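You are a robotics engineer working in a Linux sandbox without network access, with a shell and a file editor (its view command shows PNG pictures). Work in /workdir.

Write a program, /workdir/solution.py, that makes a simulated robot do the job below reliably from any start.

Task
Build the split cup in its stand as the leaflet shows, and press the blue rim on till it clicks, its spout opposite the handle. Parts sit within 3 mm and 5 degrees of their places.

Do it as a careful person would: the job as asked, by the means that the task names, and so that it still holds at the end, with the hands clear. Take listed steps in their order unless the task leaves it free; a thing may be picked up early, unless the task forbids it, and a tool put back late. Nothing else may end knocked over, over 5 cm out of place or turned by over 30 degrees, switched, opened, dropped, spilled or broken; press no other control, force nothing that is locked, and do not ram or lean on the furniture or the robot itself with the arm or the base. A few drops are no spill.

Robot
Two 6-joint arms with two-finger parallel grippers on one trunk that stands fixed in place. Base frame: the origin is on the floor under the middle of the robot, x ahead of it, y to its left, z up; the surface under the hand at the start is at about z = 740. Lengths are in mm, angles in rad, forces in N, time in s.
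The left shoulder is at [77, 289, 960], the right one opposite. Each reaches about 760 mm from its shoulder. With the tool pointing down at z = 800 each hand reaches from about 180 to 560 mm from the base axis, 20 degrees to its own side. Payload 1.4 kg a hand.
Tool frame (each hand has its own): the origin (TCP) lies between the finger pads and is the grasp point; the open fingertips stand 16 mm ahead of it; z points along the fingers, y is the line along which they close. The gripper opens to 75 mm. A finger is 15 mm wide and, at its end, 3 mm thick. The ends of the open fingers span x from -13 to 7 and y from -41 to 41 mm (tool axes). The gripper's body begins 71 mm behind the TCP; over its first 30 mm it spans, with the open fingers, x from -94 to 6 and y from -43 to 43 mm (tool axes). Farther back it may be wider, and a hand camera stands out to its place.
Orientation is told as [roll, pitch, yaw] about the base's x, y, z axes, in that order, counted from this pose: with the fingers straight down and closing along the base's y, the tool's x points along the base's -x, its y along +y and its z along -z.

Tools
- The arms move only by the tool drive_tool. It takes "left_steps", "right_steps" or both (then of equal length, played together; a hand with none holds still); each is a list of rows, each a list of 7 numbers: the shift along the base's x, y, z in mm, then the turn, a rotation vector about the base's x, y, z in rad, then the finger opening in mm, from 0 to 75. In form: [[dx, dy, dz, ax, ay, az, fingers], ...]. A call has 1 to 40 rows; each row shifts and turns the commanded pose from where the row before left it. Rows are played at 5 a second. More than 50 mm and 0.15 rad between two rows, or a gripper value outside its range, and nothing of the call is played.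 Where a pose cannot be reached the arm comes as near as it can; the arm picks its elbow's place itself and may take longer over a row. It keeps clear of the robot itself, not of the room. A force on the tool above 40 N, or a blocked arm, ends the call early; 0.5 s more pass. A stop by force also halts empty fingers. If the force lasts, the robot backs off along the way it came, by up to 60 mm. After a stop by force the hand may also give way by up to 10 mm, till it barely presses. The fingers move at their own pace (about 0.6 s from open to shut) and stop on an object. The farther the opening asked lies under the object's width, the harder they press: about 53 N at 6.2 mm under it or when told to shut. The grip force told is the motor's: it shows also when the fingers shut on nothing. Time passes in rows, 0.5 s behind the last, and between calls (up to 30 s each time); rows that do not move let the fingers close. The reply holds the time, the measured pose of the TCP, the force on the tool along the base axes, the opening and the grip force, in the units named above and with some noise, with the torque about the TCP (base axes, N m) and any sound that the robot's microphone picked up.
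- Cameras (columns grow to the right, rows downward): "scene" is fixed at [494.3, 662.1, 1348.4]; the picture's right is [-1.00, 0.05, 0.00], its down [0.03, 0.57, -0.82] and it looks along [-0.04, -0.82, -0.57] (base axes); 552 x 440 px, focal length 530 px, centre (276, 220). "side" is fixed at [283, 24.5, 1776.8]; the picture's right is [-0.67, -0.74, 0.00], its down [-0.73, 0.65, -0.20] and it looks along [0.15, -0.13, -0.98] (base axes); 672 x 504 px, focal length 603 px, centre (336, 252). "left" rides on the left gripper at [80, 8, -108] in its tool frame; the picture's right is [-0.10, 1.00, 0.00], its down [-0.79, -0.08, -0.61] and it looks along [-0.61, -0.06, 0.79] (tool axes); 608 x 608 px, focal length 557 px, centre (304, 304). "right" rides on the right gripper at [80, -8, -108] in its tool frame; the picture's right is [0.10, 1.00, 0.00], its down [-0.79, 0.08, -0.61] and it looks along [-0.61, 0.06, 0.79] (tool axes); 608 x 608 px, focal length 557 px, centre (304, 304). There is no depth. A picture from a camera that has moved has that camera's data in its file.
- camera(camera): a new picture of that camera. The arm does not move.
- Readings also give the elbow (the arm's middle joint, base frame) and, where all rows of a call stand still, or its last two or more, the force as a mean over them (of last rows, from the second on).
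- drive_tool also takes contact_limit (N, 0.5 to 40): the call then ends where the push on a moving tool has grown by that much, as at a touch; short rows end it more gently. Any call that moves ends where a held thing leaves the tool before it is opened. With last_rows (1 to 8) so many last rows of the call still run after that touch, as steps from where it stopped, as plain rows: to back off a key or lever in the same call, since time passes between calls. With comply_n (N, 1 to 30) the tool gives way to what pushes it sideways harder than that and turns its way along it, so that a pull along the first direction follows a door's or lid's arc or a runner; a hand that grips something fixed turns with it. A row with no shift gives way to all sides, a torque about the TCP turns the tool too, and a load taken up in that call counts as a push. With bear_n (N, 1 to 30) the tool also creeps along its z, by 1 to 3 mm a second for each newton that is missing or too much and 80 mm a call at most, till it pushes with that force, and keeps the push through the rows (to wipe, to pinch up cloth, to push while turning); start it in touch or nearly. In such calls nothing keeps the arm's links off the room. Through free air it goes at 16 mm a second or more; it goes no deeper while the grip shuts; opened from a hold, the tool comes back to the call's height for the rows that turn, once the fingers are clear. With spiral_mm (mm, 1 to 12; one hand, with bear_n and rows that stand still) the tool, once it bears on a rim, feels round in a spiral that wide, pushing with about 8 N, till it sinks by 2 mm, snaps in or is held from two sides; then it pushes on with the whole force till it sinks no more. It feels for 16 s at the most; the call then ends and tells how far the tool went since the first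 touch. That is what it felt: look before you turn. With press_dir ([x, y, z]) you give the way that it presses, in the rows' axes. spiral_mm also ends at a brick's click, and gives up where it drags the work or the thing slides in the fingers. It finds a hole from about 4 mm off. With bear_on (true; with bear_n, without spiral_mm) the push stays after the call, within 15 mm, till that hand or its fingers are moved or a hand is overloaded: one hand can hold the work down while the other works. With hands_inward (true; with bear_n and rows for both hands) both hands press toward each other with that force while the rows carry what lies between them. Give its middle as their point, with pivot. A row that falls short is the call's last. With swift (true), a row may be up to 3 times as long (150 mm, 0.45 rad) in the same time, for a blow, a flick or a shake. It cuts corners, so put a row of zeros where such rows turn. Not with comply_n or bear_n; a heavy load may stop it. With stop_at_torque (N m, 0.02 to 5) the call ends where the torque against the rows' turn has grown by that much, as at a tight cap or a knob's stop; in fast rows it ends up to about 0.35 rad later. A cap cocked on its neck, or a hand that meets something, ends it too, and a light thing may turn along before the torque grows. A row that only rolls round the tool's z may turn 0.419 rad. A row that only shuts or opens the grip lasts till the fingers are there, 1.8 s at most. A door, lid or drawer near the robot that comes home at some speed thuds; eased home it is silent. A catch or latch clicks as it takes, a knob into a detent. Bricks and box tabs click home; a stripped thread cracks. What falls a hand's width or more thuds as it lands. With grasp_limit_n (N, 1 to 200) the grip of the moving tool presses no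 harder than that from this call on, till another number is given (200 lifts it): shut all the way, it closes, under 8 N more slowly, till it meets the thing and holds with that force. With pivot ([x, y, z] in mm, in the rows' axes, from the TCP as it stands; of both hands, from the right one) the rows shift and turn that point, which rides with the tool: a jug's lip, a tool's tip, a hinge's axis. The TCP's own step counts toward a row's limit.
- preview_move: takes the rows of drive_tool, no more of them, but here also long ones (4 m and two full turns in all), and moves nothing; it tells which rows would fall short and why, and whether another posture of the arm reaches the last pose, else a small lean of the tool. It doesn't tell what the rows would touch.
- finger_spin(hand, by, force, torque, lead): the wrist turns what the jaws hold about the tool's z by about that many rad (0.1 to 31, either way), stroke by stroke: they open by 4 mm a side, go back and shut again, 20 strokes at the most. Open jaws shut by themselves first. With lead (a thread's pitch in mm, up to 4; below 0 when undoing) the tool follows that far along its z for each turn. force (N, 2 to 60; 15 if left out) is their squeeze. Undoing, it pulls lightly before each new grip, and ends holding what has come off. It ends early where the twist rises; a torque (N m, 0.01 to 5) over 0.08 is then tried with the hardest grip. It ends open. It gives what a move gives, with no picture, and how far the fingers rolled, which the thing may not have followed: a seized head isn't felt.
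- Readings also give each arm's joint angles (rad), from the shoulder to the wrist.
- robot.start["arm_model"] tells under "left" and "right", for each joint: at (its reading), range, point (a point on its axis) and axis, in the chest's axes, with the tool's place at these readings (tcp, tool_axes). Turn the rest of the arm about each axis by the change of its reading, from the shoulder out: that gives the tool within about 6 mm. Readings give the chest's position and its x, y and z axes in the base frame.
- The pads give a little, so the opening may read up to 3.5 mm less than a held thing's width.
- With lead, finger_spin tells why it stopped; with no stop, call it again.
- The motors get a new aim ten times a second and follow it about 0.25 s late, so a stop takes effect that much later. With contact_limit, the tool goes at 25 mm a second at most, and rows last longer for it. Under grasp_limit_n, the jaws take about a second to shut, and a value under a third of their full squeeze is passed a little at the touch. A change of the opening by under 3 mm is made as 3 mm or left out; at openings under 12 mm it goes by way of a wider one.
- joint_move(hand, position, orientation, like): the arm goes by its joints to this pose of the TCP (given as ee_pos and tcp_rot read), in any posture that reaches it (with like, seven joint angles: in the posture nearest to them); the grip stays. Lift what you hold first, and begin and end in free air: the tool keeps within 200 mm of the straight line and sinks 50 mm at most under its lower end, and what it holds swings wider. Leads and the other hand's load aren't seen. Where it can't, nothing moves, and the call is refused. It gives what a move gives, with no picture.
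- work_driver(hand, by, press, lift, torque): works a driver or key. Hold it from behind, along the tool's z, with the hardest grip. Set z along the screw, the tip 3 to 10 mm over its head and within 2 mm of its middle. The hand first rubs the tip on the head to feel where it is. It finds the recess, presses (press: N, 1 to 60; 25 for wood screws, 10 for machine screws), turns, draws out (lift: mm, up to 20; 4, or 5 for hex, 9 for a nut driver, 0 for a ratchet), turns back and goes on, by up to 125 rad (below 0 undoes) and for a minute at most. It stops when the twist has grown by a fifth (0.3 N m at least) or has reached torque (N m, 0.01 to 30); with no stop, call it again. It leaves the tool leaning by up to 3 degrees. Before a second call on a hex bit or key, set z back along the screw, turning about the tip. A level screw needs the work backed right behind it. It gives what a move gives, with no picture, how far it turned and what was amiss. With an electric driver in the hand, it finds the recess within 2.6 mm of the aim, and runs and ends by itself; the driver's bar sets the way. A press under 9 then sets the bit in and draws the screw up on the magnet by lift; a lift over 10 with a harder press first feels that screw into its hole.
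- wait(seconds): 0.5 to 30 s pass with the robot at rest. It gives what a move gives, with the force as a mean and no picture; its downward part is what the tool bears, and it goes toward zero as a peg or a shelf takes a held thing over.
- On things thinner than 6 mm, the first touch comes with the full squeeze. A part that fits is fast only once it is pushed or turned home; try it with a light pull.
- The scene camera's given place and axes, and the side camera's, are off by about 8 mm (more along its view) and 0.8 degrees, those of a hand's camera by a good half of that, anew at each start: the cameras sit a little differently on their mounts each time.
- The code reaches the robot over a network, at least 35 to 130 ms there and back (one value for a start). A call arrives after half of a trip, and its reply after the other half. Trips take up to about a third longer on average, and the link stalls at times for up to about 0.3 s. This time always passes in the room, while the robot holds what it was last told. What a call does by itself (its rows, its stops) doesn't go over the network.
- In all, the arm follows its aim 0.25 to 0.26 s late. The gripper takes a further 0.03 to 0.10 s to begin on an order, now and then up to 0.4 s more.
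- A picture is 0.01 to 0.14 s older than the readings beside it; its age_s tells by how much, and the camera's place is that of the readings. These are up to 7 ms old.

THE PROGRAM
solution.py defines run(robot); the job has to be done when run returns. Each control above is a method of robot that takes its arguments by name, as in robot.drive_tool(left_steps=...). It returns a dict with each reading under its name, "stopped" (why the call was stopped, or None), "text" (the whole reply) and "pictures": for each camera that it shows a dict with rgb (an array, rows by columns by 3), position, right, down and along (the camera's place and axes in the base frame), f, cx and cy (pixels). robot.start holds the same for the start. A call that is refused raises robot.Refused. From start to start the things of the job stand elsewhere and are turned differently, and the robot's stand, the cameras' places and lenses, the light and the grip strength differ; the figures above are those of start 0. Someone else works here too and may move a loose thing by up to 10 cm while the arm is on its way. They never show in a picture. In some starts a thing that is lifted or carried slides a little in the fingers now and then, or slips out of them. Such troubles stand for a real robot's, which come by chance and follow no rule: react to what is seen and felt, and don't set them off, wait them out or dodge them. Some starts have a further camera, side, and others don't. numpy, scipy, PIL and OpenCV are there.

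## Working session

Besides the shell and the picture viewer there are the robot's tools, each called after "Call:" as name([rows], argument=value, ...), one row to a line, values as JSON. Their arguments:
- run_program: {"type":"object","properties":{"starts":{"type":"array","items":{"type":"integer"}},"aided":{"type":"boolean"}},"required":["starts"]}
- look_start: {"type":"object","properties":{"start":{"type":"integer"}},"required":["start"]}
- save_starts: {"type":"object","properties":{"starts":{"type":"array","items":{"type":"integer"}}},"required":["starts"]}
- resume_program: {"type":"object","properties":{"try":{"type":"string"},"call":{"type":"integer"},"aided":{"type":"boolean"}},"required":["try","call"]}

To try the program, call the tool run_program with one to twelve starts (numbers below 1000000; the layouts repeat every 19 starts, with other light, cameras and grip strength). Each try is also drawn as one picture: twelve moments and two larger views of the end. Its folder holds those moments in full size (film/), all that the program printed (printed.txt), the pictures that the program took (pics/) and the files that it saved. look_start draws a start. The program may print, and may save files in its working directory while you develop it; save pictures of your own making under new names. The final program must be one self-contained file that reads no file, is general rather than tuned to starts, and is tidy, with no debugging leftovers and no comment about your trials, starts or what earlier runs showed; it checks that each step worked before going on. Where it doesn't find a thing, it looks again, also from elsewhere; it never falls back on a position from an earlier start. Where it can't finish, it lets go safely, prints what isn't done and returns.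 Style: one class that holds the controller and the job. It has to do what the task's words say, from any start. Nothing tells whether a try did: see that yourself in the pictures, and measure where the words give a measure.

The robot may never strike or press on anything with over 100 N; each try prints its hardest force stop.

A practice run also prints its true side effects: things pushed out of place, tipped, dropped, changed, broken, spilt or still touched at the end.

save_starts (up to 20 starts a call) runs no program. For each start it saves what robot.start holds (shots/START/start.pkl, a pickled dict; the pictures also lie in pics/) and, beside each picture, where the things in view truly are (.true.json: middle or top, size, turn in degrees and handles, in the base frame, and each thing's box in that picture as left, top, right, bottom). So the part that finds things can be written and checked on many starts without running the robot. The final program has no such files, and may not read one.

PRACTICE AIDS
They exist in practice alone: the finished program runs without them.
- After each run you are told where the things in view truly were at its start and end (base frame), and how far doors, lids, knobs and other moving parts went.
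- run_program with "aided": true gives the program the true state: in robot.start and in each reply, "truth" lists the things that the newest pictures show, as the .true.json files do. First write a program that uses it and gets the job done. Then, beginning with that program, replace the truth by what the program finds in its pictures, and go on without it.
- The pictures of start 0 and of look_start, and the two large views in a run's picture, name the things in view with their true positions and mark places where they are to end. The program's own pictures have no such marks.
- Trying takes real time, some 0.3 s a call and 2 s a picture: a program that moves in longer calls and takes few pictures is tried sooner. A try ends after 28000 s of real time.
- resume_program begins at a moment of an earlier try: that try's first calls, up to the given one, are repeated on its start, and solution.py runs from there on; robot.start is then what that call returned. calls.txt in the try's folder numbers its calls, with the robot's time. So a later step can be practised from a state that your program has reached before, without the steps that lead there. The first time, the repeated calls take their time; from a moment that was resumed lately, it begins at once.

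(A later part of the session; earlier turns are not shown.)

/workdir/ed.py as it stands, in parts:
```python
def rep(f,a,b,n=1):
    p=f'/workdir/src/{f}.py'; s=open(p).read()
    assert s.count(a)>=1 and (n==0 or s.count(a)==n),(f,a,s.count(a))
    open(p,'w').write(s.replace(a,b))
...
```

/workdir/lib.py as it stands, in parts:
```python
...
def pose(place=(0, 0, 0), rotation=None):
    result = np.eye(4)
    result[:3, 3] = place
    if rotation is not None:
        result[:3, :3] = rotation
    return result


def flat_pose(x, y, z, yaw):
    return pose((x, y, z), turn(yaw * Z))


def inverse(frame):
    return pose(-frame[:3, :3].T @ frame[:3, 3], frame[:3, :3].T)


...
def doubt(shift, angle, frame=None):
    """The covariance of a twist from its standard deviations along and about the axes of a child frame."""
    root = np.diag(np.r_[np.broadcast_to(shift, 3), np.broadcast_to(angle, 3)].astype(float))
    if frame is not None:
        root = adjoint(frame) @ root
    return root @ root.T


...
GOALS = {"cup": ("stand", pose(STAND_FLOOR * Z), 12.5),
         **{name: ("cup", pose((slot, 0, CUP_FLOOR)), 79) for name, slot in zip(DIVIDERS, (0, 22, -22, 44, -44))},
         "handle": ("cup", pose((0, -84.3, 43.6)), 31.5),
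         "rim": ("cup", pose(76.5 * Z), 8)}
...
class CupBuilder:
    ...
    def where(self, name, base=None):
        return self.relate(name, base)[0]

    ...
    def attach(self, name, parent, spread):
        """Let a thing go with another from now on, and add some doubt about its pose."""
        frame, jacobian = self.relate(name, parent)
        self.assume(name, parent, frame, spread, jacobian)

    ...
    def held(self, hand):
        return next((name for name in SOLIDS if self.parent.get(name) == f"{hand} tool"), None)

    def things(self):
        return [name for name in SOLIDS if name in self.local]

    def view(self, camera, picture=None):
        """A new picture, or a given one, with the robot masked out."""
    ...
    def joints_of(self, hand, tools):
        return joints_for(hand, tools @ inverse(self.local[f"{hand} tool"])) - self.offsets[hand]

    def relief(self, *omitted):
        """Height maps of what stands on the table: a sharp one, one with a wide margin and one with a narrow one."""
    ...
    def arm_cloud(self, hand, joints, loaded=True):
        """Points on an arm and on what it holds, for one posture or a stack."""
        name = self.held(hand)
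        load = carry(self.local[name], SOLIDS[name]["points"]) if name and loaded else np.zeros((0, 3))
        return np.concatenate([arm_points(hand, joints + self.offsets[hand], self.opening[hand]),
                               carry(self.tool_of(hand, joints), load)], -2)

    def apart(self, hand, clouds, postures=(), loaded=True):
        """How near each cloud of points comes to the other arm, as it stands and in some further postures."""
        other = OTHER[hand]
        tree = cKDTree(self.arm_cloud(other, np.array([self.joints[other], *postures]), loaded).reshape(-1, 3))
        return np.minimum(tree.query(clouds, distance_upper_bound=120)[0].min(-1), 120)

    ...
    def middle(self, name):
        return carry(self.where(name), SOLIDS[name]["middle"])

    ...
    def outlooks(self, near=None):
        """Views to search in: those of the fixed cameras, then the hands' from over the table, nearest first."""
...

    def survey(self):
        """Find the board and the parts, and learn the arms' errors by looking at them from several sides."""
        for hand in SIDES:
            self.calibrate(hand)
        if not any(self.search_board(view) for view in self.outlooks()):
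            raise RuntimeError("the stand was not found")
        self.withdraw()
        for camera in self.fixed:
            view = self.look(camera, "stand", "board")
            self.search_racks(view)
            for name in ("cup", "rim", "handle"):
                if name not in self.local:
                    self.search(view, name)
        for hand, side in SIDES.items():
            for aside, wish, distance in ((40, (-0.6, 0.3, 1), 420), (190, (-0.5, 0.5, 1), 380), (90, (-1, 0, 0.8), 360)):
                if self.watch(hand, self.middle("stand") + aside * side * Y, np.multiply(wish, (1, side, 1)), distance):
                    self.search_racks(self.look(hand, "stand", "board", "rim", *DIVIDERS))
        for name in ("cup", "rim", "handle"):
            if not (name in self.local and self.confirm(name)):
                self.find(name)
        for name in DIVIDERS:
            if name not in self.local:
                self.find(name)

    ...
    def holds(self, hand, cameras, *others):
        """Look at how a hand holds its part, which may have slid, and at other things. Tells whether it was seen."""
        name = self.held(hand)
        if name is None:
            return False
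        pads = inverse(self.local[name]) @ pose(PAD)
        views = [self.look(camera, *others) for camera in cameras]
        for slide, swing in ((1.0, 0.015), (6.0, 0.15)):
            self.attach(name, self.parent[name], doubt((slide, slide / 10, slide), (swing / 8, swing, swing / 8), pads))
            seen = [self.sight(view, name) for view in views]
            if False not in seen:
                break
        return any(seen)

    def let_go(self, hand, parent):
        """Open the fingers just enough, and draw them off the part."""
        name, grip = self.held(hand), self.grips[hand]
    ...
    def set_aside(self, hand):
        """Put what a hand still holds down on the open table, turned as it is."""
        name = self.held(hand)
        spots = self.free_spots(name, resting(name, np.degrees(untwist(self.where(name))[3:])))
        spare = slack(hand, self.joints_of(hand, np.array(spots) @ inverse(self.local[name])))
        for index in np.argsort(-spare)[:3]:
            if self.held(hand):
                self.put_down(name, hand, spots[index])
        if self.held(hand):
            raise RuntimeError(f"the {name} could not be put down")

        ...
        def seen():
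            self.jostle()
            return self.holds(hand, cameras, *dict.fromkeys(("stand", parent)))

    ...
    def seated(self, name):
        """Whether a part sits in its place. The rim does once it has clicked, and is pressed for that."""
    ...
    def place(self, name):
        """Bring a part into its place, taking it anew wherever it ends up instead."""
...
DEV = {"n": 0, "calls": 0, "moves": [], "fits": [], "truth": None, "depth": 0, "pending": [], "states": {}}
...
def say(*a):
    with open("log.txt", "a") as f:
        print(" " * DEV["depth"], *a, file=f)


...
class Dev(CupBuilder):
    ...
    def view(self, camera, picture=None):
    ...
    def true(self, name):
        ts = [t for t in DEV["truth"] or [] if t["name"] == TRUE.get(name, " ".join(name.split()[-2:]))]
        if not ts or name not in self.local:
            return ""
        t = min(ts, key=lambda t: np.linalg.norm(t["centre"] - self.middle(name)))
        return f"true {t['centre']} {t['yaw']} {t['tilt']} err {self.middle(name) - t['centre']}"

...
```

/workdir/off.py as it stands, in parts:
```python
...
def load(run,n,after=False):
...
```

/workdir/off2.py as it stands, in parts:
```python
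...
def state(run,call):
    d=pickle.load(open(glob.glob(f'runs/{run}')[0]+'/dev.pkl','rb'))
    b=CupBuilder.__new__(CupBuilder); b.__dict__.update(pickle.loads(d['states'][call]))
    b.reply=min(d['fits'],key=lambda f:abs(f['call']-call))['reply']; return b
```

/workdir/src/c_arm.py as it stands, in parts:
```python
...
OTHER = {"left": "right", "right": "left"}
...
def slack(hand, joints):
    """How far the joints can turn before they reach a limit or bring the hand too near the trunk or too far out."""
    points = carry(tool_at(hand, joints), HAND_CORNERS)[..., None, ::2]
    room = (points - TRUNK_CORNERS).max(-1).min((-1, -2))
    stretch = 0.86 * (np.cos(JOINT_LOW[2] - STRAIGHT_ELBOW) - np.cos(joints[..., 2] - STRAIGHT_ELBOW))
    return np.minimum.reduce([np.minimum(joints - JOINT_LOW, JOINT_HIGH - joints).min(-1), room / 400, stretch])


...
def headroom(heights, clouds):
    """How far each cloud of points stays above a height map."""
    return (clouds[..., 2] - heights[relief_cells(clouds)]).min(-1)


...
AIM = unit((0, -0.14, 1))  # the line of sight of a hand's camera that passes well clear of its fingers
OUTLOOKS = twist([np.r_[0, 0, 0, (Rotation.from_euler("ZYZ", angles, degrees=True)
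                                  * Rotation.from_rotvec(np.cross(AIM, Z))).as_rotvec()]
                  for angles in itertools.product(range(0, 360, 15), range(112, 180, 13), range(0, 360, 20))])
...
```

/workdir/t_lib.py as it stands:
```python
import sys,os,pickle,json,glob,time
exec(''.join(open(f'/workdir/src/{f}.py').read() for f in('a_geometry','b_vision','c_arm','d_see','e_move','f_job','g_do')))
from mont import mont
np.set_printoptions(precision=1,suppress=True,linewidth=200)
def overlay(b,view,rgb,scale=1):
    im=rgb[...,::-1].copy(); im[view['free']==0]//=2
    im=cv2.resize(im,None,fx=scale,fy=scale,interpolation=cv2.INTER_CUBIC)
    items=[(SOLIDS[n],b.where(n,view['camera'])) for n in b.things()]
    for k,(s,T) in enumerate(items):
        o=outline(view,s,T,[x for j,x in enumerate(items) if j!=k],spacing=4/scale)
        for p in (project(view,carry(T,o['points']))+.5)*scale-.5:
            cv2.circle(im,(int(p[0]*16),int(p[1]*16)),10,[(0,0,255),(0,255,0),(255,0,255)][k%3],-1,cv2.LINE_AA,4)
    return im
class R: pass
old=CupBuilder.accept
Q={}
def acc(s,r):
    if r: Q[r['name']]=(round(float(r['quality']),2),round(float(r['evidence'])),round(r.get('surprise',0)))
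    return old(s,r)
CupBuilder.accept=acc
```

```bash
cd /workdir && cat src/b_vision.py; cat build.py; cat tr.sh; cat t11.py
```

```text
# ---------------------------------------------------------------- fitting shapes to pictures

COLOURS = {  # hue and its half width, range of saturation, range of brightness, how much an edge must leave the colour
    "yellow": (49, 16, 0.66, 2, 0.1, 9, 0.6),
    "teal": (170, 42, 0.15, 2, 0.05, 9, 0.6),
    "pink": (346, 26, 0.28, 2, 0.08, 9, 0.6),
    "blue": (222, 24, 0.22, 2, 0.04, 9, 0.6),
    "wood": (35, 14, 0.22, 0.80, 0.1, 9, 0.3),
    "black": (0, 999, -1, 0.36, -1, 0.66, 0.6),
    "grey": (0, 999, -1, 0.33, 0.2, 9, 0.0),
}
GRAZING = 0.14  # a face seen more flatly than this loses its colour


def white_of(rgb):
    """The colour cast of a picture: the colour of its palest large areas, scaled to a mean of one."""
    pixels = cv2.resize(np.asarray(rgb), (96, 96), interpolation=cv2.INTER_AREA).reshape(-1, 3).astype(float)
    pixels = pixels[(pixels.min(1) > 35) & (pixels.max(1) < 245)]
    warmth = pixels[:, 0] / pixels[:, 2]
    low, high = np.percentile(warmth, (8, 35))
    white = pixels[(warmth >= low) & (warmth <= high)].mean(0)
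    return white / white.mean()


def camera_pose(picture):
    axes = np.transpose([picture[key] for key in ("right", "down", "along")])
    return pose(picture["position"], Rotation.from_matrix(axes).as_matrix())


def make_view(camera, picture, white):
    """A picture made ready for fitting. Its 'free' pixels are those that the robot does not cover."""
    tone = cv2.GaussianBlur((picture["rgb"] / white).astype(np.float32), (0, 0), 0.7)
    light = tone.mean(2)
    return {"camera": camera, "f": float(picture["f"]),
            "centre": np.array([picture["cx"], picture["cy"]], np.float32) - 0.5,
            "tone": np.dstack([light, tone[..., 0] - tone[..., 1], 1.5 * (tone[..., 2] - light)]),
            "hsv": cv2.cvtColor(tone / np.float32(np.percentile(tone[::4, ::4].max(2), 80) + 1), cv2.COLOR_RGB2HSV),
            "free": np.ones(light.shape, np.uint8)}


def colour_map(view, colour):
    """How well each pixel has a named colour, from 0 to 1."""
    if colour not in view:
        hue, width, pale, vivid, dark, bright, _ = COLOURS[colour]
        h, s, v = np.moveaxis(view["hsv"], 2, 0)
        view[colour] = np.clip(0.5 + np.minimum.reduce([
            (width - np.abs((h - hue + 180) % 360 - 180)) / 10, (s - pale) / 0.12, (vivid - s) / 0.12,
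            (v - dark) / 0.06, (bright - v) / 0.25]), 0, 1).astype(np.float32)
    return view[colour]


def project(view, points):
    """Pixels of points given in the camera's frame."""
    return points[..., :2] / np.maximum(points[..., 2:], 5.0) * view["f"] + view["centre"]


def pixel_values(image, pixels, margin=0):
    """The values of an image at some pixels; zero outside it."""
    column, row = np.moveaxis(np.rint(pixels).astype(int), -1, 0)
    height, width = image.shape
    inside = (column >= margin) & (column < width - margin) & (row >= margin) & (row < height - margin)
    return image[row * inside, column * inside] * inside


def cover(view, points):
    """Mark the pixels of a convex body, given in the camera's frame, as covered."""
    if points[:, 2].max() > 20:
        cv2.fillConvexPoly(view["free"], cv2.convexHull(np.rint(project(view, points)).astype(np.int32)), 0)


def hidden(points, faces):
    """Which points lie behind a triangle, all in the camera's frame."""
    sides = np.cross(np.roll(faces, -1, 1), np.roll(faces, -2, 1))
    volume = np.einsum("ij,ij->i", faces[:, 0], sides[:, 0])
    front = volume < -1e-3
    share = (sides[front] / volume[front, None, None]) @ points.T
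    return ((share.min(1) > 0) & (share.sum(1) > 1 + 0.6 / np.linalg.norm(points, axis=1))).any(0)


def outline(view, solid, frame, others=(), spacing=6.0, masked=True):
    """Samples of the visible edges of a solid whose pose in the camera's frame is given."""
    edges = solid["edges"]
    least, most = np.sort(np.einsum("ijk,ik->ij", edges[:, 2:], unit(inverse(frame)[:3, 3] - edges[:, 0]))).T
    sharp = np.einsum("ij,ij->i", edges[:, 2], edges[:, 3]) < 0.93
    border = (most > GRAZING) & (least < GRAZING * sharp)
    weight = np.select([border, (most > 0) & (least < 0), sharp & (least > 0)],
                       [solid["weights"][:, 0] * np.where(least < 0, 1, 0.6),
                        solid["weights"][:, 0] * np.where(sharp, 0.6, 1), solid["weights"][:, 1]])
    ends = carry(frame, edges[:, :2])
    pixels = project(view, ends)
    length = np.minimum(np.linalg.norm(pixels[:, 1] - pixels[:, 0], axis=1), 900) / spacing
    length *= (weight > 0) & (ends[:, :, 2].max(1) > 30)
    total = np.cumsum(length)
    marks = np.arange(0.5, total[-1])
    index = np.searchsorted(total, marks)
    share = ((total[index] - marks) / length[index])[:, None]
    points = edges[index, 0] * share + edges[index, 1] * (1 - share)
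    seen = carry(frame, points)
    keep = seen[:, 2] > 30
    if masked:
        keep &= pixel_values(view["free"], project(view, seen), 3) > 0
    for other, place in ((solid, frame), *others):
        keep[keep] = ~hidden(seen[keep], carry(place, other["faces"]))
    index = index[keep]
    return {"points": points[keep], "along": unit(edges[index, 1] - edges[index, 0]), "weight": weight[index],
            "outward": edges[index, 2:].sum(1) * border[index, None], "colour": solid["colour"]}


def slopes(view, samples, frame):
    """Pixels and image normals of edge samples, and how they move along these with a twist of the solid."""
    seen = carry(frame, samples["points"])
    pixels = project(view, seen)
    tangent = unit(project(view, carry(frame, samples["points"] + 0.1 * samples["along"])) - pixels)
    normal = np.c_[-tangent[:, 1], tangent[:, 0]]
    pull = np.c_[normal, -(normal * seen[:, :2]).sum(1) / seen[:, 2]] * view["f"] / seen[:, 2:] @ frame[:3, :3]
    sign = np.where((pull * samples["outward"]).sum(1) < 0, -1, 1)[:, None]
    return pixels, normal * sign, np.c_[pull, np.cross(samples["points"], pull)] * sign


def steps_near(view, samples, pixels, normal, reach):
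    """Offsets and strengths (0 to 1) of the colour steps along each normal."""
    offsets = np.arange(-reach - 2, reach + 3, dtype=float)
    grid = pixels[:, None] + normal[:, None] * offsets[:, None]
    profile = np.mean([cv2.remap(view["tone"], (grid + aside * normal[:, None, ::-1] * (1, -1)).astype(np.float32),
                                 None, cv2.INTER_LINEAR, borderMode=cv2.BORDER_REPLICATE)
                       for aside in (-1.5, 0, 1.5)], 0)
    rise = np.linalg.norm(profile[:, 2:] - profile[:, :-2], axis=2)
    left, middle, right = rise[:, :-2], rise[:, 1:-1], rise[:, 2:]
    peak = (middle > left) & (middle >= right)
    place = offsets[2:-2] + peak * 0.5 * (right - left) / np.maximum(2 * middle - left - right, 1e-6)
    floor = np.maximum(0.25 * cv2.dilate(middle, np.ones((1, 9))), 0.05 * (profile[:, 2:-2, 0] + 40))
    member = cv2.remap(colour_map(view, samples["colour"]), grid.astype(np.float32), None, cv2.INTER_LINEAR)
    gate = np.sqrt(np.abs(member[:, :-4] * (1 - COLOURS[samples["colour"]][-1] * member[:, 4:])))
    gate[~samples["outward"].any(1)] = 1
    return place, gate * peak * middle ** 2 / (middle ** 2 + floor ** 2)


def fit(view, solid, frame, mean, spread, others, spacing, reaches=(9, 5, 3)):
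    """Pull a solid's pose in the camera's frame onto the picture's edges, given a mean and covariance for it."""
    prior = np.linalg.inv(spread)
    for reach in reaches:
        samples = outline(view, solid, frame, others, spacing)
        if len(samples["weight"]) < 10:
            return {"frame": mean, "quality": 0.0, "evidence": -np.inf}
        pixels, normal, jacobian = slopes(view, samples, frame)
        place, strength = steps_near(view, samples, pixels, normal, reach)
        offset, step = untwist(inverse(mean) @ frame), np.zeros(6)
        for width in np.geomspace(reach / 2.5, max(reach / 6, 0.8), 8):
            odds = strength ** 2 * np.exp(-0.5 * ((place - (jacobian @ step)[:, None]) / width) ** 2)
            total = odds.sum(1) + 1e-9
            sure = total / (total + 0.15)
            weighted = jacobian.T * sure * samples["weight"] * spacing / (24 * width ** 2)
            step = np.linalg.solve(weighted @ jacobian + prior,
                                   weighted @ ((odds * place).sum(1) / total) - prior @ offset)
        frame = frame @ twist(step)
    surprise = (offset + step) @ prior @ (offset + step)
    return {"frame": frame, "quality": np.average(sure, weights=samples["weight"]), "surprise": surprise,
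            "evidence": samples["weight"] @ (sure - 0.33) - 0.1 * surprise, "information": weighted @ jacobian}


def edge_maps(view, colour, blur):
    """The strength of edges beside a colour for eight directions, spread over so many pixels."""
    if (colour, blur) not in view:
        tone = cv2.GaussianBlur(view["tone"], (0, 0), 0.6)
        dx, dy = cv2.Sobel(tone, -1, 1, 0) / 4, cv2.Sobel(tone, -1, 0, 1) / 4
        xx, yy, xy = (dx * dx).sum(2), (dy * dy).sum(2), (dx * dy).sum(2)
        power = np.hypot(xx - yy, 2 * xy) / (tone[..., 0] + 40) ** 2
        strength = power / (power + 0.07 ** 2) * view["free"] * cv2.dilate(colour_map(view, colour), np.ones((3, 3)))
        angle = np.arctan2(2 * xy, xx - yy)
        disc = cv2.getStructuringElement(cv2.MORPH_ELLIPSE, (2 * blur + 1,) * 2)
        maps = np.array([cv2.GaussianBlur(cv2.dilate(strength * np.exp(5 * (np.cos(angle - k * np.pi / 4) - 1)), disc),
                                          (0, 0), 0.6 * blur) for k in range(8)], np.float32)
        maps -= 0.4 * np.roll(maps, 4, 0)
        maps[:, view["free"] == 0] = 0.15
        view[colour, blur] = np.pad(maps, ((0, 0), (1, 1), (1, 1)), constant_values=0.15)
    return view[colour, blur]


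def scores(view, samples, frames, blur, count=90):
    """How well edge samples lie on the picture's edges for each of many like poses in the camera's frame."""
    maps = edge_maps(view, samples["colour"], blur)
    total = np.cumsum(samples["weight"])
    chosen = np.searchsorted(total, (np.arange(count) + 0.5) / count * total[-1])
    normal = slopes(view, samples, frames[len(frames) // 2])[1][chosen]
    layer = np.rint(np.arctan2(normal[:, 1], normal[:, 0]) * 8 / np.pi).astype(int) % 8
    pixels = project(view, carry(frames, samples["points"][chosen]).astype(np.float32)) + 1.5
    column = np.clip(pixels[..., 0], 0, maps.shape[2] - 1).astype(np.int32)
    row = np.clip(pixels[..., 1], 0, maps.shape[1] - 1).astype(np.int32)
    return maps[layer, row, column].mean(1)


def fit_near(view, solid, mean, spread, others=()):
    """The best fit of a solid within the doubt about its pose, or None where too little of it is in view."""
    spacing = np.clip(3 * view["f"] / max(np.linalg.norm(carry(mean, solid["middle"])), 50), 2, 6)
    samples = outline(view, solid, mean, others, spacing)
    if samples["weight"].sum() < 20:
        return None
    jacobian = slopes(view, samples, mean)[2]
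    stray = np.sqrt(np.percentile(np.einsum("ij,jk,ik->i", jacobian, spread, jacobian), 90))
    starts = [mean]
    if stray > 2.5:
        random, root = np.random.default_rng(0), np.linalg.cholesky(spread)
        best = np.zeros((1, 6))
        for scale, blur, count in ((1.3, 7 if stray > 12 else 3, 6000), (0.4, 3, 3000), (0.15, 3, 2000)):
            draws = best[random.integers(len(best), size=count)] + scale * random.standard_normal((count, 6))
            score = scores(view, samples, mean @ twist(draws @ root.T), blur) - 0.001 * (draws ** 2).sum(1)
            best = draws[np.argsort(-score)[:20]]
        starts.append(mean @ twist(root @ best[0]))
    return max((fit(view, solid, start, mean, spread, others, spacing) for start in starts),
               key=lambda result: result["evidence"])


def sweep(view, solid, ground, rests, places, keep=6):
    """The likeliest poses on a ground frame, seen from the camera, of a solid that lies in one of some ways."""
    found = []
    for rest in rests:
        middles = carry(ground, places + carry(rest, solid["middle"]) * Z)
        size = int(np.ptp(solid["corners"], axis=0).max() * view["f"] / max(np.median(middles[:, 2]), 200)) | 1
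        share = cv2.blur(colour_map(view, solid["colour"]) * view["free"], (size, size))
        likely = places[(pixel_values(share, project(view, middles)) > 0.05) & (middles[:, 2] > 80)]
        tiles = np.unique(likely[:, :2] // 170, axis=0, return_inverse=True)[1].ravel()
        for tile, yaw in itertools.product(np.unique(tiles), np.radians(np.arange(0, 360, 10))):
            frames = np.tile(pose(rotation=turn(yaw * Z)) @ rest, ((tiles == tile).sum(), 1, 1))
            frames[:, :3, 3] += likely[tiles == tile]
            typical = ground @ frames.mean(0)
            scale = view["f"] / np.linalg.norm(typical[:3, 3])
            samples = outline(view, solid, typical, spacing=7 * scale, masked=False)
            score = scores(view, samples, ground @ frames, int(np.clip(round(3.5 * scale), 1, 7)), 60)
            found.append((score.max(), frames[score.argmax()].copy()))
    best = []
    for _, frame in sorted(found, key=lambda pair: -pair[0]):
        if all(np.abs(carry(frame, solid["corners"]) - carry(other, solid["corners"])).max() > 25 for other in best):
            best.append(frame)
        if len(best) == keep:
            break
    return best
"""build.py [dev [script.py [run call]]] -> solution.py (and lib.py, importable copy)"""
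import sys,pickle,glob
s=''.join(open(f).read() for f in sorted(glob.glob('/workdir/src/[a-y]_*.py')))
if len(sys.argv)>1:
    s+=open('/workdir/src/z_dev.py').read()
    if len(sys.argv)>2: s+='\n\n'+open(sys.argv[2]).read()
    R=None
    if len(sys.argv)>4:
        c=int(sys.argv[4]); R=(c,pickle.load(open(f'/workdir/runs/{sys.argv[3]}/dev.pkl','rb'))['states'][c])
    s+=f'\nRESUME = {R!r}\n'
    open('/workdir/lib.py','w').write(s)
open('/workdir/solution.py','w').write(s)
compile(s,'solution.py','exec')
#!/bin/bash
# only the troubles of a run
python show.py $1 ' ok q|reach c|confirm (c|True)|straight|set_fing|let_go|holds True|> take|> insert|place |insert None|take True|put_down|inspect True|survey|< plan|bear|poise.*True|< press_rim|snap|o[0-9] .*BAD' | sed 's/=====.*runs.//; s/^ *//' | cut -c1-${2:-150}
from off2 import *
import sys,re,time
np.set_printoptions(precision=2,suppress=True,linewidth=200)
for run in sorted(sum((glob.glob(f'runs/{a}*') for a in sys.argv[1:]),[])):
    log=open(run+'/log.txt').read()
    for m in re.finditer(r"watch FAILED (\(.*\))\n +o(\d+)",log):
        d=pickle.load(open(run+'/dev.pkl','rb')); f=d['fits'][int(m[2])-1]
        b=state(run[5:],max(c for c in d['states'] if c<f['call'])); b.joints=dict(f['joints']); b.reply=f['reply']
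        hand,target,wish,dist=eval(m[1],{'array':np.array}); o=OTHER[hand]; n=b.held(o)
        if not n: print(run,'no load',m[1]); continue
        post=[b.joints_of(o,b.where(GOALS[n][0])@GOALS[n][1]@inverse(b.local[n]))]
        print(run[5:],n,hand,'q',b.joints[hand],'at',b.where(hand+' tool')[:3,3].round(),'other',b.joints[o],'apart',b.apart(hand,b.arm_cloud(hand,b.joints[hand])))
        t0=time.time()
        for q in b.viewpoints(hand,target,wish,dist,post):
            e=(b.tool_of(hand,q)@b.local[hand])[:3,3]-target; r=b.route(hand,q,50)
            print('   ',q,e.round(),r is not None,round(time.time()-t0,1))
            if r is not None: break
```

```bash
cd /workdir && cat src/z_dev.py; cat t10.py
```

```text
# ================================================================ DEV ONLY
import pickle, time, traceback, os
np.set_printoptions(precision=1, suppress=True, linewidth=200)
K = np.repeat((1, 1000), 3)
DEV = {"n": 0, "calls": 0, "moves": [], "fits": [], "truth": None, "depth": 0, "pending": [], "states": {}}
TRUE = {"cup": "split cup", "rim": "spout rim", "handle": "cup handle", "stand": "cup stand", "board": "split cup board"}


def say(*a):
    with open("log.txt", "a") as f:
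        print(" " * DEV["depth"], *a, file=f)


def overlay(b, view, scale=1):
    im = view["rgb"][..., ::-1].copy()
    edge = cv2.morphologyEx(view["free"], cv2.MORPH_GRADIENT, np.ones((2, 2), np.uint8)) > 0
    im[edge] = (255, 255, 0)
    for name, r in view["fits"].items():
        solid = SOLIDS.get(name)
        if solid is None:
            continue
        o = outline(view, solid, r["frame"], spacing=5)
        for p in project(view, carry(r["frame"], o["points"])):
            cv2.circle(im, (int(p[0] * 16), int(p[1] * 16)), 12, (0, 255, 0) if r["good"] else (0, 0, 255), -1, cv2.LINE_AA, 4)
    return im


class Spy:
    def __init__(self, robot):
        self.r, self.start, self.Refused = robot, robot.start, robot.Refused

    def __getattr__(self, name):
        def call(**k):
            reply = getattr(self.r, name)(**k)
            DEV["calls"] += 1
            if name == "camera":
                DEV["picture"] = reply["pictures"][k["camera"]]
            if reply.get("truth"):
                DEV["truth"] = reply["truth"]
            extra = [l for l in reply["text"].split("\n") if not l.startswith(("left_", "right_", "chest", "time", "stopped", "stops so far")) and "joints allow" not in l]
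            if name != "camera" and (reply["stopped"] or extra):
                say("!!", DEV["calls"], reply["stopped"], extra)
            return reply
        return call


class Dev(CupBuilder):
    def flush(self, keep=0):
        while len(DEV["pending"]) > keep:
            v = DEV["pending"].pop(0)
            cv2.imwrite(f"o{v['n']:03d}_{v['camera']}.jpg", overlay(self, v), [1, 88])

    def view(self, camera, picture=None):
        self.flush(3)
        v = super().view(camera, picture)
        DEV["n"] += 1
        v.update(n=DEV["n"], fits={}, rgb=(picture or DEV["picture"])["rgb"])
        DEV["pending"].append(v)
        DEV["fits"].append({"n": v["n"], "call": DEV["calls"], "camera": camera, "parent": dict(self.parent), "local": dict(self.local), "offsets": dict(self.offsets), "joints": dict(self.joints),
                            "reply": {k: x for k, x in self.reply.items() if k != "pictures"}, "fits": v["fits"], "cov": self.covariance.astype(np.float32), "white": self.white[camera],
                            "picture": {k: x for k, x in (picture or DEV["picture"]).items() if k != "rgb"}})
        return v

    def examine(self, view, name, solid=None):
        r = super().examine(view, name, solid)
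        DEV["last"] = (view, name)
        return r

    def accept(self, r):
        good = super().accept(r)
        view, name = DEV["last"]
        if r and "n" in view:
            view["fits"][name] = {"frame": r["frame"], "good": good}
            sh = adjoint(inverse(pose(SOLIDS[name]["middle"]))) @ r["shift"] if name in SOLIDS else r["shift"]
            say(f"o{view['n']} {view['camera']} {name} {'ok' if good else 'BAD'} q{r['quality']:.2f} e{r['evidence']:.0f} s{r.get('surprise', 0):.0f}", (sh * K).round(1))
        return good

    def play(self, commands):
        q0, c0 = dict(self.joints), dict(self.command)
        r = super().play(commands)
        for hand in commands:
            DEV["moves"].append((hand, q0[hand], c0[hand], np.array(commands[hand]), self.joints[hand], self.reply[hand + "_contact_force"], self.width(hand), DEV["calls"]))
        return r

    def true(self, name):
        ts = [t for t in DEV["truth"] or [] if t["name"] == TRUE.get(name, " ".join(name.split()[-2:]))]
        if not ts or name not in self.local:
            return ""
        t = min(ts, key=lambda t: np.linalg.norm(t["centre"] - self.middle(name)))
        return f"true {t['centre']} {t['yaw']} {t['tilt']} err {self.middle(name) - t['centre']}"

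    def state(self):
        return pickle.dumps({k: v for k, v in self.__dict__.items() if k not in ("robot", "reply")})


def trace(name, before=None, after=None):
    old = getattr(Dev, name)

    def new(self, *a, **k):
        if before:
            say(f"> {name} c{DEV['calls']} t{self.reply['time']:.0f}", before(self, *a, **k))
            DEV["states"][DEV["calls"]] = self.state()
        DEV["depth"] += bool(before)
        try:
            r = old(self, *a, **k)
        finally:
            DEV["depth"] -= bool(before)
        if after:
            out = after(self, r, *a, **k)
            if out is not None:
                say(f"< {name}", out)
        return r
    setattr(Dev, name, new)


def grip_text(s, r, name, *a):
    T = s.where(name) @ r[1]["tool"]
    return f"{r[0]} grip{[g is r[1] for g in GRIPS[name]].index(True)} dir {(T[:3, 2] * 100).round()} spot {None if r[2] is None else r[2][:3].round(1).tolist()}"


for _n in ("place", "take", "insert", "put_down", "find", "confirm", "press_home"):
    if hasattr(Dev, _n):
        trace(_n, lambda s, n, *a, **k: n, lambda s, r, n, *a, **k: f"{r} {s.middle(n) if n in s.local else None} {s.true(n)}")
trace("survey", lambda s: "", lambda s, r: f"{s.offsets['left'] * 1000} {s.offsets['right'] * 1000}")
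trace("plan", None, grip_text)
trace("reach", None, lambda s, r, h, t, g, **k: f"c{DEV['calls']} {s.miss(h, t, g)}")
trace("straight", None, lambda s, r, h, t, step=0, free=True: None if free else f"c{DEV['calls']} {t[:3, 3] - s.where(h + ' tool')[:3, 3]} F{s.reply[h + '_contact_force']}")
trace("travel", None, lambda s, r, *a, **k: None if r else f"FAILED {a}")
trace("watch", None, lambda s, r, *a: None if r else f"FAILED {a[:4]}")
trace("set_fingers", None, lambda s, r, h, o: f"{h} {o} -> {s.width(h)} {s.reply[h + '_grip_force']}" if o < 75 else None)
trace("holds", None, lambda s, r, h, *a: f"{r} w{s.width(h)} off {s.offset(s.held(h)) * K if s.held(h) else None} {s.true(s.held(h)) if s.held(h) else ''}")
trace("inspect", None, lambda s, r, n, *a: f"{r} off {s.offset(n) * K if n in s.local else None} {s.true(n)}")
trace("set_aside", lambda s, *a: "", None)
trace("bear", None, lambda s, r, hs, f: f"{f} {[s.reply[h + '_contact_force'] for h in hs]}")
trace("relax", None, lambda s, r, h: f"RELAX {h} c{DEV['calls']}")
trace("poise", None, lambda s, r, h, *a: f"{h} {r}")
trace("press_rim", lambda s: "rim", lambda s, r: s.true("rim"))
trace("let_go", lambda s, *a: "", None)


def run(robot):
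    t0 = time.process_time()
    if RESUME:
        b = Dev.__new__(Dev)
        b.__dict__.update(pickle.loads(RESUME[1]))
        b.robot, b.reply = Spy(robot), robot.start
        DEV["calls"] = RESUME[0]
    else:
        b = Dev(Spy(robot))
    try:
        script(b)
    except Exception:
        print(traceback.format_exc()[-700:])
        say(traceback.format_exc())
    b.flush()
    pickle.dump({k: DEV[k] for k in ("moves", "states", "fits")}, open("dev.pkl", "wb"))
    print("done", b.done, "calls", DEV["calls"], "pics", DEV["n"], "cpu", round(time.process_time() - t0), "t", b.reply["time"])


def script(b):
    b.build()
from off2 import *
import sys,re
np.set_printoptions(precision=1,suppress=True,linewidth=200)
name=sys.argv[1]
for run in sorted(sum((glob.glob(f'runs/{a}*') for a in sys.argv[2:]),[])):
    if not glob.glob(run+'/dev.pkl'): continue
    d=pickle.load(open(run+'/dev.pkl','rb')); log=open(run+'/log.txt').read()
    for m in re.finditer(r'plan (\w+) grip(\d+) dir (\[.*?\]).*\n +> take c\d+ t\d+ [\w ]*'+name+r'((?:(?!< take)[\s\S])*)< take True.*\n +> (\w+) c(\d+)[\s\S]*?> let_go c(\d+)',log):
        s=pickle.loads(d['states'][int(m[7])]); n=[k for k in s['parent'] if s['parent'][k]==m[1]+' tool' and k in SOLIDS]
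        if not n: continue
        g=GRIPS[n[0]][int(m[2])]
        print(run[5:],m[1][0],m[2],m[3],m[5][:3],'want',carry(g['tool'],PAD),'got-want',carry(inverse(s['local'][n[0]]),PAD)-carry(g['tool'],PAD),'miss',np.array(re.findall(r'reach c\d+ \[(.*)\]',m[4])[-1].split(),float)[:3]*(2.5,1.2,2),'TOUCH'*('bear' in m[4] or 'RELAX' in m[4]))
```

```bash
cd /workdir && diff -rq src bak/src025; cat off2.py; cat ed.py; cat t_plan.py; ls runs | tail -30; df -h . | tail -1
```

```text
Files src/c_arm.py and bak/src025/c_arm.py differ
import pickle,glob,lib
from lib import *
def state(run,call):
    d=pickle.load(open(glob.glob(f'runs/{run}')[0]+'/dev.pkl','rb'))
    b=CupBuilder.__new__(CupBuilder); b.__dict__.update(pickle.loads(d['states'][call]))
    b.reply=min(d['fits'],key=lambda f:abs(f['call']-call))['reply']; return b
def rep(f,a,b,n=1):
    p=f'/workdir/src/{f}.py'; s=open(p).read()
    assert s.count(a)>=1 and (n==0 or s.count(a)==n),(f,a,s.count(a))
    open(p,'w').write(s.replace(a,b))
def method(f,name,new):
    """replace a whole def (method or function) by new text"""
    import re
    p=f'/workdir/src/{f}.py'; s=open(p).read()
    m=re.search(r'^( *)def '+name+r'\(.*\n((\1 .*)?\n)*',s,re.M); assert m,name
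    tail=len(m.group(0))-len(m.group(0).rstrip('\n'))
    new=new.strip('\n')
    open(p,'w').write(s[:m.start()]+(new+'\n'*tail if new else '')+s[m.end():])
exec(open('t_lib.py').read())
for n in map(int,sys.argv[1:]):
    f=f'v/st{n}.pkl'
    if not os.path.exists(f):
        r=R(); r.start=pickle.load(open(f'shots/{n}/start.pkl','rb'))
        b=CupBuilder(r)
        for cam in (('side','scene') if n in(5,6,9,13) else ('scene','side')):
            v=b.view(cam,r.start['pictures'][cam])
            if 'board' in b.local: b.sight(v,'stand'); b.sight(v,'board')
            elif not b.search_board(v): continue
            for k in('cup','rim','handle'):
                if k not in b.local: b.search(v,k)
            b.search_racks(v)
        b.reply={k:x for k,x in b.reply.items() if k!='pictures'}; del b.robot
        pickle.dump(b.__dict__,open(f,'wb'))
    b=CupBuilder.__new__(CupBuilder); b.__dict__.update(pickle.load(open(f,'rb')))
    out=[]; t0=time.time()
    for name in GOALS:
        s=name.split()[-1][:3]+':' if name not in DIVIDERS else ''
        for k in range(5):
            if name not in b.local: break
            try: hand,grip,spot=b.plan(name,[])[:3]
            except RuntimeError: s+='NO'; break
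            s+=hand[0].upper()
            if spot is None:
                s+=f"{b.merits(name,[b.where(GOALS[name][0])@GOALS[name][1]],max(GOALS[name][2]+15,32),False)[0,int(hand=='right'),[g is grip for g in GRIPS[name]].index(True)]:.1f}".replace('-0','') ; break
            b.assume(name,'board',inverse(b.where('board'))@spot,doubt(1,.01))
        b.assume(name,*GOALS[name][:2],doubt(1,.01)); out.append(s)
    print(n,*out,f'{time.time()-t0:.0f}s',flush=True)
022_start21
022_start25
022_start27
022_start31
022_start32
022_start36
023_start101
023_start102
023_start103
023_start104
023_start105
023_start106
023_start107
023_start32
024_start108
024_start109
024_start110
024_start111
024_start112
024_start113
024_start114
024_start115
025_start116
025_start117
025_start118
025_start119
025_start120
025_start121
025_start122
025_start123
/dev/vda        252G  7.5G   74G  10% /
```

```bash
cd /workdir && timeout 550 python t11.py 022 023 025 2>&1 | tail -40
```

```text
022_start21 cup right q [-0.22  0.93  1.14  0.87  0.87  1.28] at [ 570. -252.  896.] other [-0.8   0.81  1.22  0.49  0.54 -0.64] apart 111.60890519109591
023_start104 rim left q [ 0.42 -0.2   1.88  1.2  -0.05  0.02] at [ 289.  401. 1012.] other [ 0.75  0.98  0.85  0.89 -0.67  0.84] apart 120.0
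    [ 0.1   0.75  1.46  1.32 -1.25  0.03] [-178.  308.  144.] True 0.2
025_start116 cup right q [-0.22  0.92  1.17  0.86  0.89  1.28] at [ 566. -249.  895.] other [-0.8   0.81  1.23  0.47  0.52 -0.6 ] apart 109.20738243897475
025_start119 rim left q [ 0.42 -0.2   1.85  1.16 -0.03  0.07] at [ 288.  403. 1016.] other [ 0.77  0.88  1.01  0.74 -0.65  0.86] apart 120.0
    [ 0.1   0.7   1.56  1.24 -1.25  0.12] [-178.  308.  144.] True 0.2
025_start123 cup right q [-0.27  1.1   0.83  1.15  0.84  1.09] at [ 585. -286.  891.] other [-0.83  0.94  1.02  0.54  0.55 -0.66] apart 120.0
025_start123 rim left q [ 0.41 -0.21  1.87  1.21 -0.05  0.01] at [ 287.  398. 1012.] other [ 0.76  0.93  0.94  0.83 -0.66  0.81] apart 120.0
    [ 0.09  0.74  1.49  1.29 -1.26  0.03] [-178.  308.  144.] True 0.2
```

```bash
cd /workdir && grep -n -B6 -A6 "watch FAILED" runs/025_start119/log.txt | cut -c1-200
```

```text
528-   < set_fingers right 0 -> 11.2 60.2
529-   < straight c349 [-1.9  1.2 -6.5] F[0.4, -0.2, -3.5]
530-   o132 right rim ok q0.47 e35 s5 [ -2.7  -0.6   1.1 -23.6  -1.6  27.7]
531-   < holds True w11.0 off [ 221.7  122.6  -22.9   -9.6  -19.4 1583.2] true [631.0, -240.0, 837.0] 2.0 1 err [-1.2  1.6 -5.7]
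532-  < take True [ 629.8 -238.4  831.3] true [631.0, -240.0, 837.0] 2.0 1 err [-1.2  1.6 -5.7]
533-  > insert c351 t497 rim
534:   < watch FAILED ('left', array([504. , -32.7, 847.6]), array([-0.5,  0.7,  0.7]), 240)
535-   o133 right cup ok q0.67 e57 s4 [ 1.  -0.4  0.5 13.8  3.3 -7.6]
536-   o134 side stand ok q0.70 e93 s0 [ 0.7 -1.3  1.2  0.3 -0.5 -0.6]
537-   o134 side cup ok q0.74 e90 s1 [-0.2  0.   0.7 -4.9 -6.3  5.1]
538-   o135 scene stand ok q0.72 e63 s0 [ 2.4 -0.5 -0.6 -2.6  3.8  1.2]
539-   o135 scene cup ok q0.79 e37 s1 [ 1.3 -0.5  0.6  2.5 10.5 -0.8]
540-   o133 right rim ok q0.49 e42 s1 [-0.7 -1.3  0.3 -1.6 -1.4  5.3]
```

```bash
cd /workdir && cat > t12.py <<'EOF'
from off2 import *
import sys,re,time
np.set_printoptions(precision=2,suppress=True,linewidth=200)
for run in sorted(sum((glob.glob(f'runs/{a}*') for a in sys.argv[1:]),[])):
    log=open(run+'/log.txt').read()
    for m in re.finditer(r"watch FAILED (\(.*\))\n +o(\d+)",log):
        d=pickle.load(open(run+'/dev.pkl','rb')); f=d['fits'][int(m[2])-1]
        b=state(run[5:],max(c for c in d['states'] if c<f['call'])); b.joints=dict(f['joints']); b.reply=f['reply']
        hand,target,wish,distance=eval(m[1],{'array':np.array}); o=OTHER[hand]; n=b.held(o)
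        b.opening[hand]=75
        post=[b.joints_of(o,b.where(GOALS[n][0])@GOALS[n][1]@inverse(b.local[n]))]
        sharp,wide,_=b.relief()
        print(run[5:],n,hand)
        for scale in (0.85,1,1.25,1.6,2.0):
            eyes=pose(target) @ OUTLOOKS @ pose(-distance * scale * AIM)
            joints=b.joints_of(hand, eyes @ inverse(b.local[hand]))
            u=np.flatnonzero(slack(hand,joints)>0.06)
            if not len(u): print(scale,0); continue
            c=b.arm_cloud(hand,joints[u]); h=headroom(wide,c); a=b.apart(hand,c,post)
            print('  ',scale,len(u),(h>35).sum(),[((h>35)&(a>k)).sum() for k in (40,50,60)])
EOF
timeout 500 python t12.py 025
```

```text
025_start116 cup right
   0.85 361 92 [np.int64(0), np.int64(0), np.int64(0)]
   1 355 210 [np.int64(0), np.int64(0), np.int64(0)]
   1.25 315 237 [np.int64(0), np.int64(0), np.int64(0)]
   1.6 215 195 [np.int64(6), np.int64(3), np.int64(0)]
   2.0 127 127 [np.int64(52), np.int64(48), np.int64(38)]
025_start119 rim left
   0.85 282 36 [np.int64(0), np.int64(0), np.int64(0)]
   1 273 250 [np.int64(0), np.int64(0), np.int64(0)]
   1.25 241 241 [np.int64(0), np.int64(0), np.int64(0)]
   1.6 147 147 [np.int64(11), np.int64(2), np.int64(0)]
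   2.0 101 101 [np.int64(57), np.int64(48), np.int64(38)]
025_start123 cup right
   0.85 399 76 [np.int64(0), np.int64(0), np.int64(0)]
   1 387 227 [np.int64(0), np.int64(0), np.int64(0)]
   1.25 349 273 [np.int64(0), np.int64(0), np.int64(0)]
   1.6 217 200 [np.int64(4), np.int64(1), np.int64(0)]
   2.0 114 114 [np.int64(42), np.int64(33), np.int64(22)]
025_start123 rim left
   0.85 273 9 [np.int64(0), np.int64(0), np.int64(0)]
   1 262 226 [np.int64(0), np.int64(0), np.int64(0)]
   1.25 243 243 [np.int64(0), np.int64(0), np.int64(0)]
   1.6 156 156 [np.int64(4), np.int64(1), np.int64(0)]
   2.0 98 98 [np.int64(48), np.int64(44), np.int64(29)]
```

```bash
cd /workdir && grep -H "> find" runs/01[5-9]*/log.txt runs/02[0-35]*/log.txt | sed 's/runs.//; s/.log.txt: */ /' | awk '{print $1,$6,$7,$8}' | tr '\n' ';'; echo; ls runs/025_start119 | grep -v '^o[0-9]'; cat runs/025_start119/printed.txt; tail -5 runs/025_start119/calls.txt; python - <<'EOF'
import json,glob
f=sorted(glob.glob('/workdir/shots/0/pics/*.true.json')+glob.glob('/workdir/shots/0/*.true.json'))
print(f)
print(json.dumps(json.load(open([x for x in f if 'side' in x][0])))[:3000])
EOF
```

```text
019_start25 rim  ;020_start25 wide divider ;022_start27 wide divider ;
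calls.txt
dev.pkl
film
film.png
log.txt
pics
printed.txt
solution.py
done ['cup', 'wide divider', 'first medium divider', 'second medium divider', 'first narrow divider', 'second narrow divider', 'handle', 'rim'] calls 407 pics 155 cpu 89 t 565.2
403 555.9 s drive_tool
404 556.0 s camera
405 556.4 s camera
406 560.9 s drive_tool
407 565.2 s drive_tool
['/workdir/shots/0/pics/000_left.true.json', '/workdir/shots/0/pics/000_right.true.json', '/workdir/shots/0/pics/000_scene.true.json', '/workdir/shots/0/pics/000_side.true.json']
{"time_s": 0.0, "things": [{"name": "split cup", "centre": [525.0, 148.0, 791.0], "size": [135.0, 125.0, 85.0], "yaw": 0.0, "tilt": 0, "foot_top_z": [749.0, 834.0], "box": [134, 280, 213, 360]}, {"name": "wide divider", "centre": [470.0, -305.0, 801.0], "size": [2.0, 102.0, 105.0], "yaw": -90.0, "tilt": 0, "foot_top_z": [749.0, 854.0], "box": [382, 136, 428, 192]}, {"name": "medium divider", "centre": [470.0, -185.0, 801.0], "size": [2.0, 95.0, 105.0], "yaw": -90.0, "tilt": 0, "foot_top_z": [749.0, 854.0], "box": [334, 183, 374, 235]}, {"name": "medium divider", "centre": [470.0, -345.0, 801.0], "size": [2.0, 95.0, 105.0], "yaw": -90.0, "tilt": 0, "foot_top_z": [749.0, 854.0], "box": [400, 123, 444, 176]}, {"name": "narrow divider", "centre": [470.0, -267.0, 801.0], "size": [2.0, 71.0, 105.0], "yaw": -90.0, "tilt": 2, "foot_top_z": [749.0, 854.0], "box": [372, 156, 406, 200]}, {"name": "narrow divider", "centre": [470.0, -227.0, 801.0], "size": [2.0, 71.0, 105.0], "yaw": -90.0, "tilt": 2, "foot_top_z": [749.0, 854.0], "box": [356, 172, 388, 215]}, {"name": "cup handle", "centre": [554.0, 231.0, 772.0], "size": [16.0, 47.0, 72.0], "yaw": -113.0, "tilt": 90, "foot_top_z": [749.0, 796.0], "box": [121, 318, 145, 362]}, {"name": "spout rim", "centre": [630.0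, -241.0, 765.0], "size": [144.0, 146.0, 31.0], "yaw": 0.0, "tilt": 0, "foot_top_z": [749.0, 780.0], "box": [281, 92, 357, 163]}, {"name": "cup stand", "centre": [505.0, -35.0, 763.0], "size": [170.0, 145.0, 29.0], "yaw": -90.0, "tilt": 0, "foot_top_z": [749.0, 778.0], "box": [211, 195, 339, 321]}, {"name": "split cup board", "centre": [555.0, -35.0, 777.0], "size": [820.0, 330.0, 75.0], "yaw": -90.0, "tilt": 0, "foot_top_z": [740.0, 815.0], "box": [13, 33, 487, 476]}]}
```

```bash
cd /workdir && cp -r src bak/src026a && python - <<'EOF'
from ed import *
rep('g_do','''        """Look at how a hand holds its part, which may have slid, and at other things. Tells whether it was seen."""''',
'''        """Look at how a hand holds its part, which may have slid. Tells if it was seen, and one of some others too."""''')
rep('g_do','''                break
        return any(seen)

    def let_go''','''                break
        return any(seen) and (not others or any(any(view["seen"].values()) for view in views))

    def let_go''')
rep('f_job','''    def survey(self):''','''    def confirm_stand(self):
        """Make sure of the stand with all that is in it, looking farther round if it does not show in its place."""
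        for scope in (0, 50):
            self.attach("stand", "board", doubt((scope, scope, 0), (0, 0, scope / 200)))
            if any(view["seen"]["stand"] for view in itertools.islice(self.outlooks(self.middle("stand")), 5)):
                return
        raise RuntimeError("the stand was not found")

    def survey(self):''')
rep('g_do','''            if self.held(hand):
                self.set_aside(hand)
            if self.seated(name):''','''            if self.held(hand):
                self.set_aside(hand)
                self.confirm_stand()
            if self.seated(name):''')
EOF
cat > s_stand.py <<'EOF'
_take = Dev.take
def take2(self, name, *a):
    r = _take(self, name, *a)
    if name == "cup" and not DEV.get("moved") and r:
        DEV["moved"] = True
        self.local["stand"] = self.local["stand"] @ flat_pose(55, -40, 0, 0.25)
        say("STAND ESTIMATE MOVED")
    return r
Dev.take = take2
EOF
python build.py dev s_stand.py && echo built
```

```text
built
```

Call:
run_program(starts=[124,125], aided=true)

```text
start 124: the program ran to its end; ended at 1102 s after 772 calls; force stops 0; side effects: none; picture: runs/026_start124/film.png
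truly, at the start (base frame, mm): split cup middle [555.0, 196.0, 791.0], turned -21.0 degrees; wide divider middle [470.0, -255.0, 801.0], turned -90.0 degrees; medium divider middle [470.0, -135.0, 801.0], turned -90.0 degrees; medium divider middle [470.0, -295.0, 801.0], turned -90.0 degrees; narrow divider middle [470.0, -216.0, 801.0], turned -90.0 degrees; narrow divider middle [470.0, -176.0, 801.0], turned -90.0 degrees; cup handle middle [459.0, 462.0, 748.0], turned 64.0 degrees; spout rim middle [630.0, -191.0, 765.0], turned 0.0 degrees; cup stand middle [505.0, 15.0, 763.0], turned -90.0 degrees; split cup board middle [555.0, 15.0, 777.0], turned -90.0 degrees
truly, at the end (base frame, mm): split cup middle [287.0, -227.0, 782.0], turned 168.0 degrees; wide divider middle [471.0, -255.0, 801.0], turned -90.0 degrees; medium divider middle [471.0, -135.0, 801.0], turned -90.0 degrees; medium divider middle [471.0, -295.0, 801.0], turned -90.0 degrees; narrow divider middle [471.0, -215.0, 801.0], turned -90.0 degrees; narrow divider middle [471.0, -175.0, 801.0], turned -90.0 degrees; cup handle middle [459.0, 462.0, 748.0], turned 64.0 degrees; spout rim middle [631.0, -191.0, 765.0], turned 0.0 degrees
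Stopped: the cup could not be put in its place. Not in place: cup, wide divider, first medium divider, second medium divider, first narrow divider, second narrow divider, handle, rim.
done [] calls 772 pics 287 cpu 173 t 1101.8

start 125: the program ran to its end; ended at 864 s after 439 calls; force stops 0; side effects: none; picture: runs/026_start125/film.png
truly, at the start (base frame, mm): split cup middle [581.0, 228.0, 791.0], turned -19.0 degrees; wide divider middle [520.0, -255.0, 801.0], turned -90.0 degrees; medium divider middle [520.0, -135.0, 801.0], turned -90.0 degrees; medium divider middle [520.0, -295.0, 801.0], turned -90.0 degrees; narrow divider middle [520.0, -217.0, 801.0], turned -90.0 degrees; narrow divider middle [520.0, -177.0, 801.0], turned -90.0 degrees; cup handle middle [513.0, 427.0, 757.0], turned -57.0 degrees; spout rim middle [680.0, -191.0, 765.0], turned 0.0 degrees; cup stand middle [555.0, 15.0, 763.0], turned -90.0 degrees; split cup board middle [605.0, 15.0, 777.0], turned -90.0 degrees
truly, at the end (base frame, mm): split cup middle [330.0, -68.0, 782.0], turned 168.0 degrees; wide divider middle [520.0, -255.0, 801.0], turned -90.0 degrees; medium divider middle [520.0, -135.0, 801.0], turned -90.0 degrees; medium divider middle [520.0, -295.0, 801.0], turned -90.0 degrees; narrow divider middle [520.0, -217.0, 801.0], turned -90.0 degrees; narrow divider middle [520.0, -177.0, 801.0], turned -90.0 degrees; cup handle middle [513.0, 427.0, 757.0], turned -57.0 degrees; spout rim middle [680.0, -191.0, 765.0], turned 0.0 degrees
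Stopped: the cup could not be put in its place. Not in place: cup, wide divider, first medium divider, second medium divider, first narrow divider, second narrow divider, handle, rim.
done [] calls 439 pics 146 cpu 152 t 863.7
```

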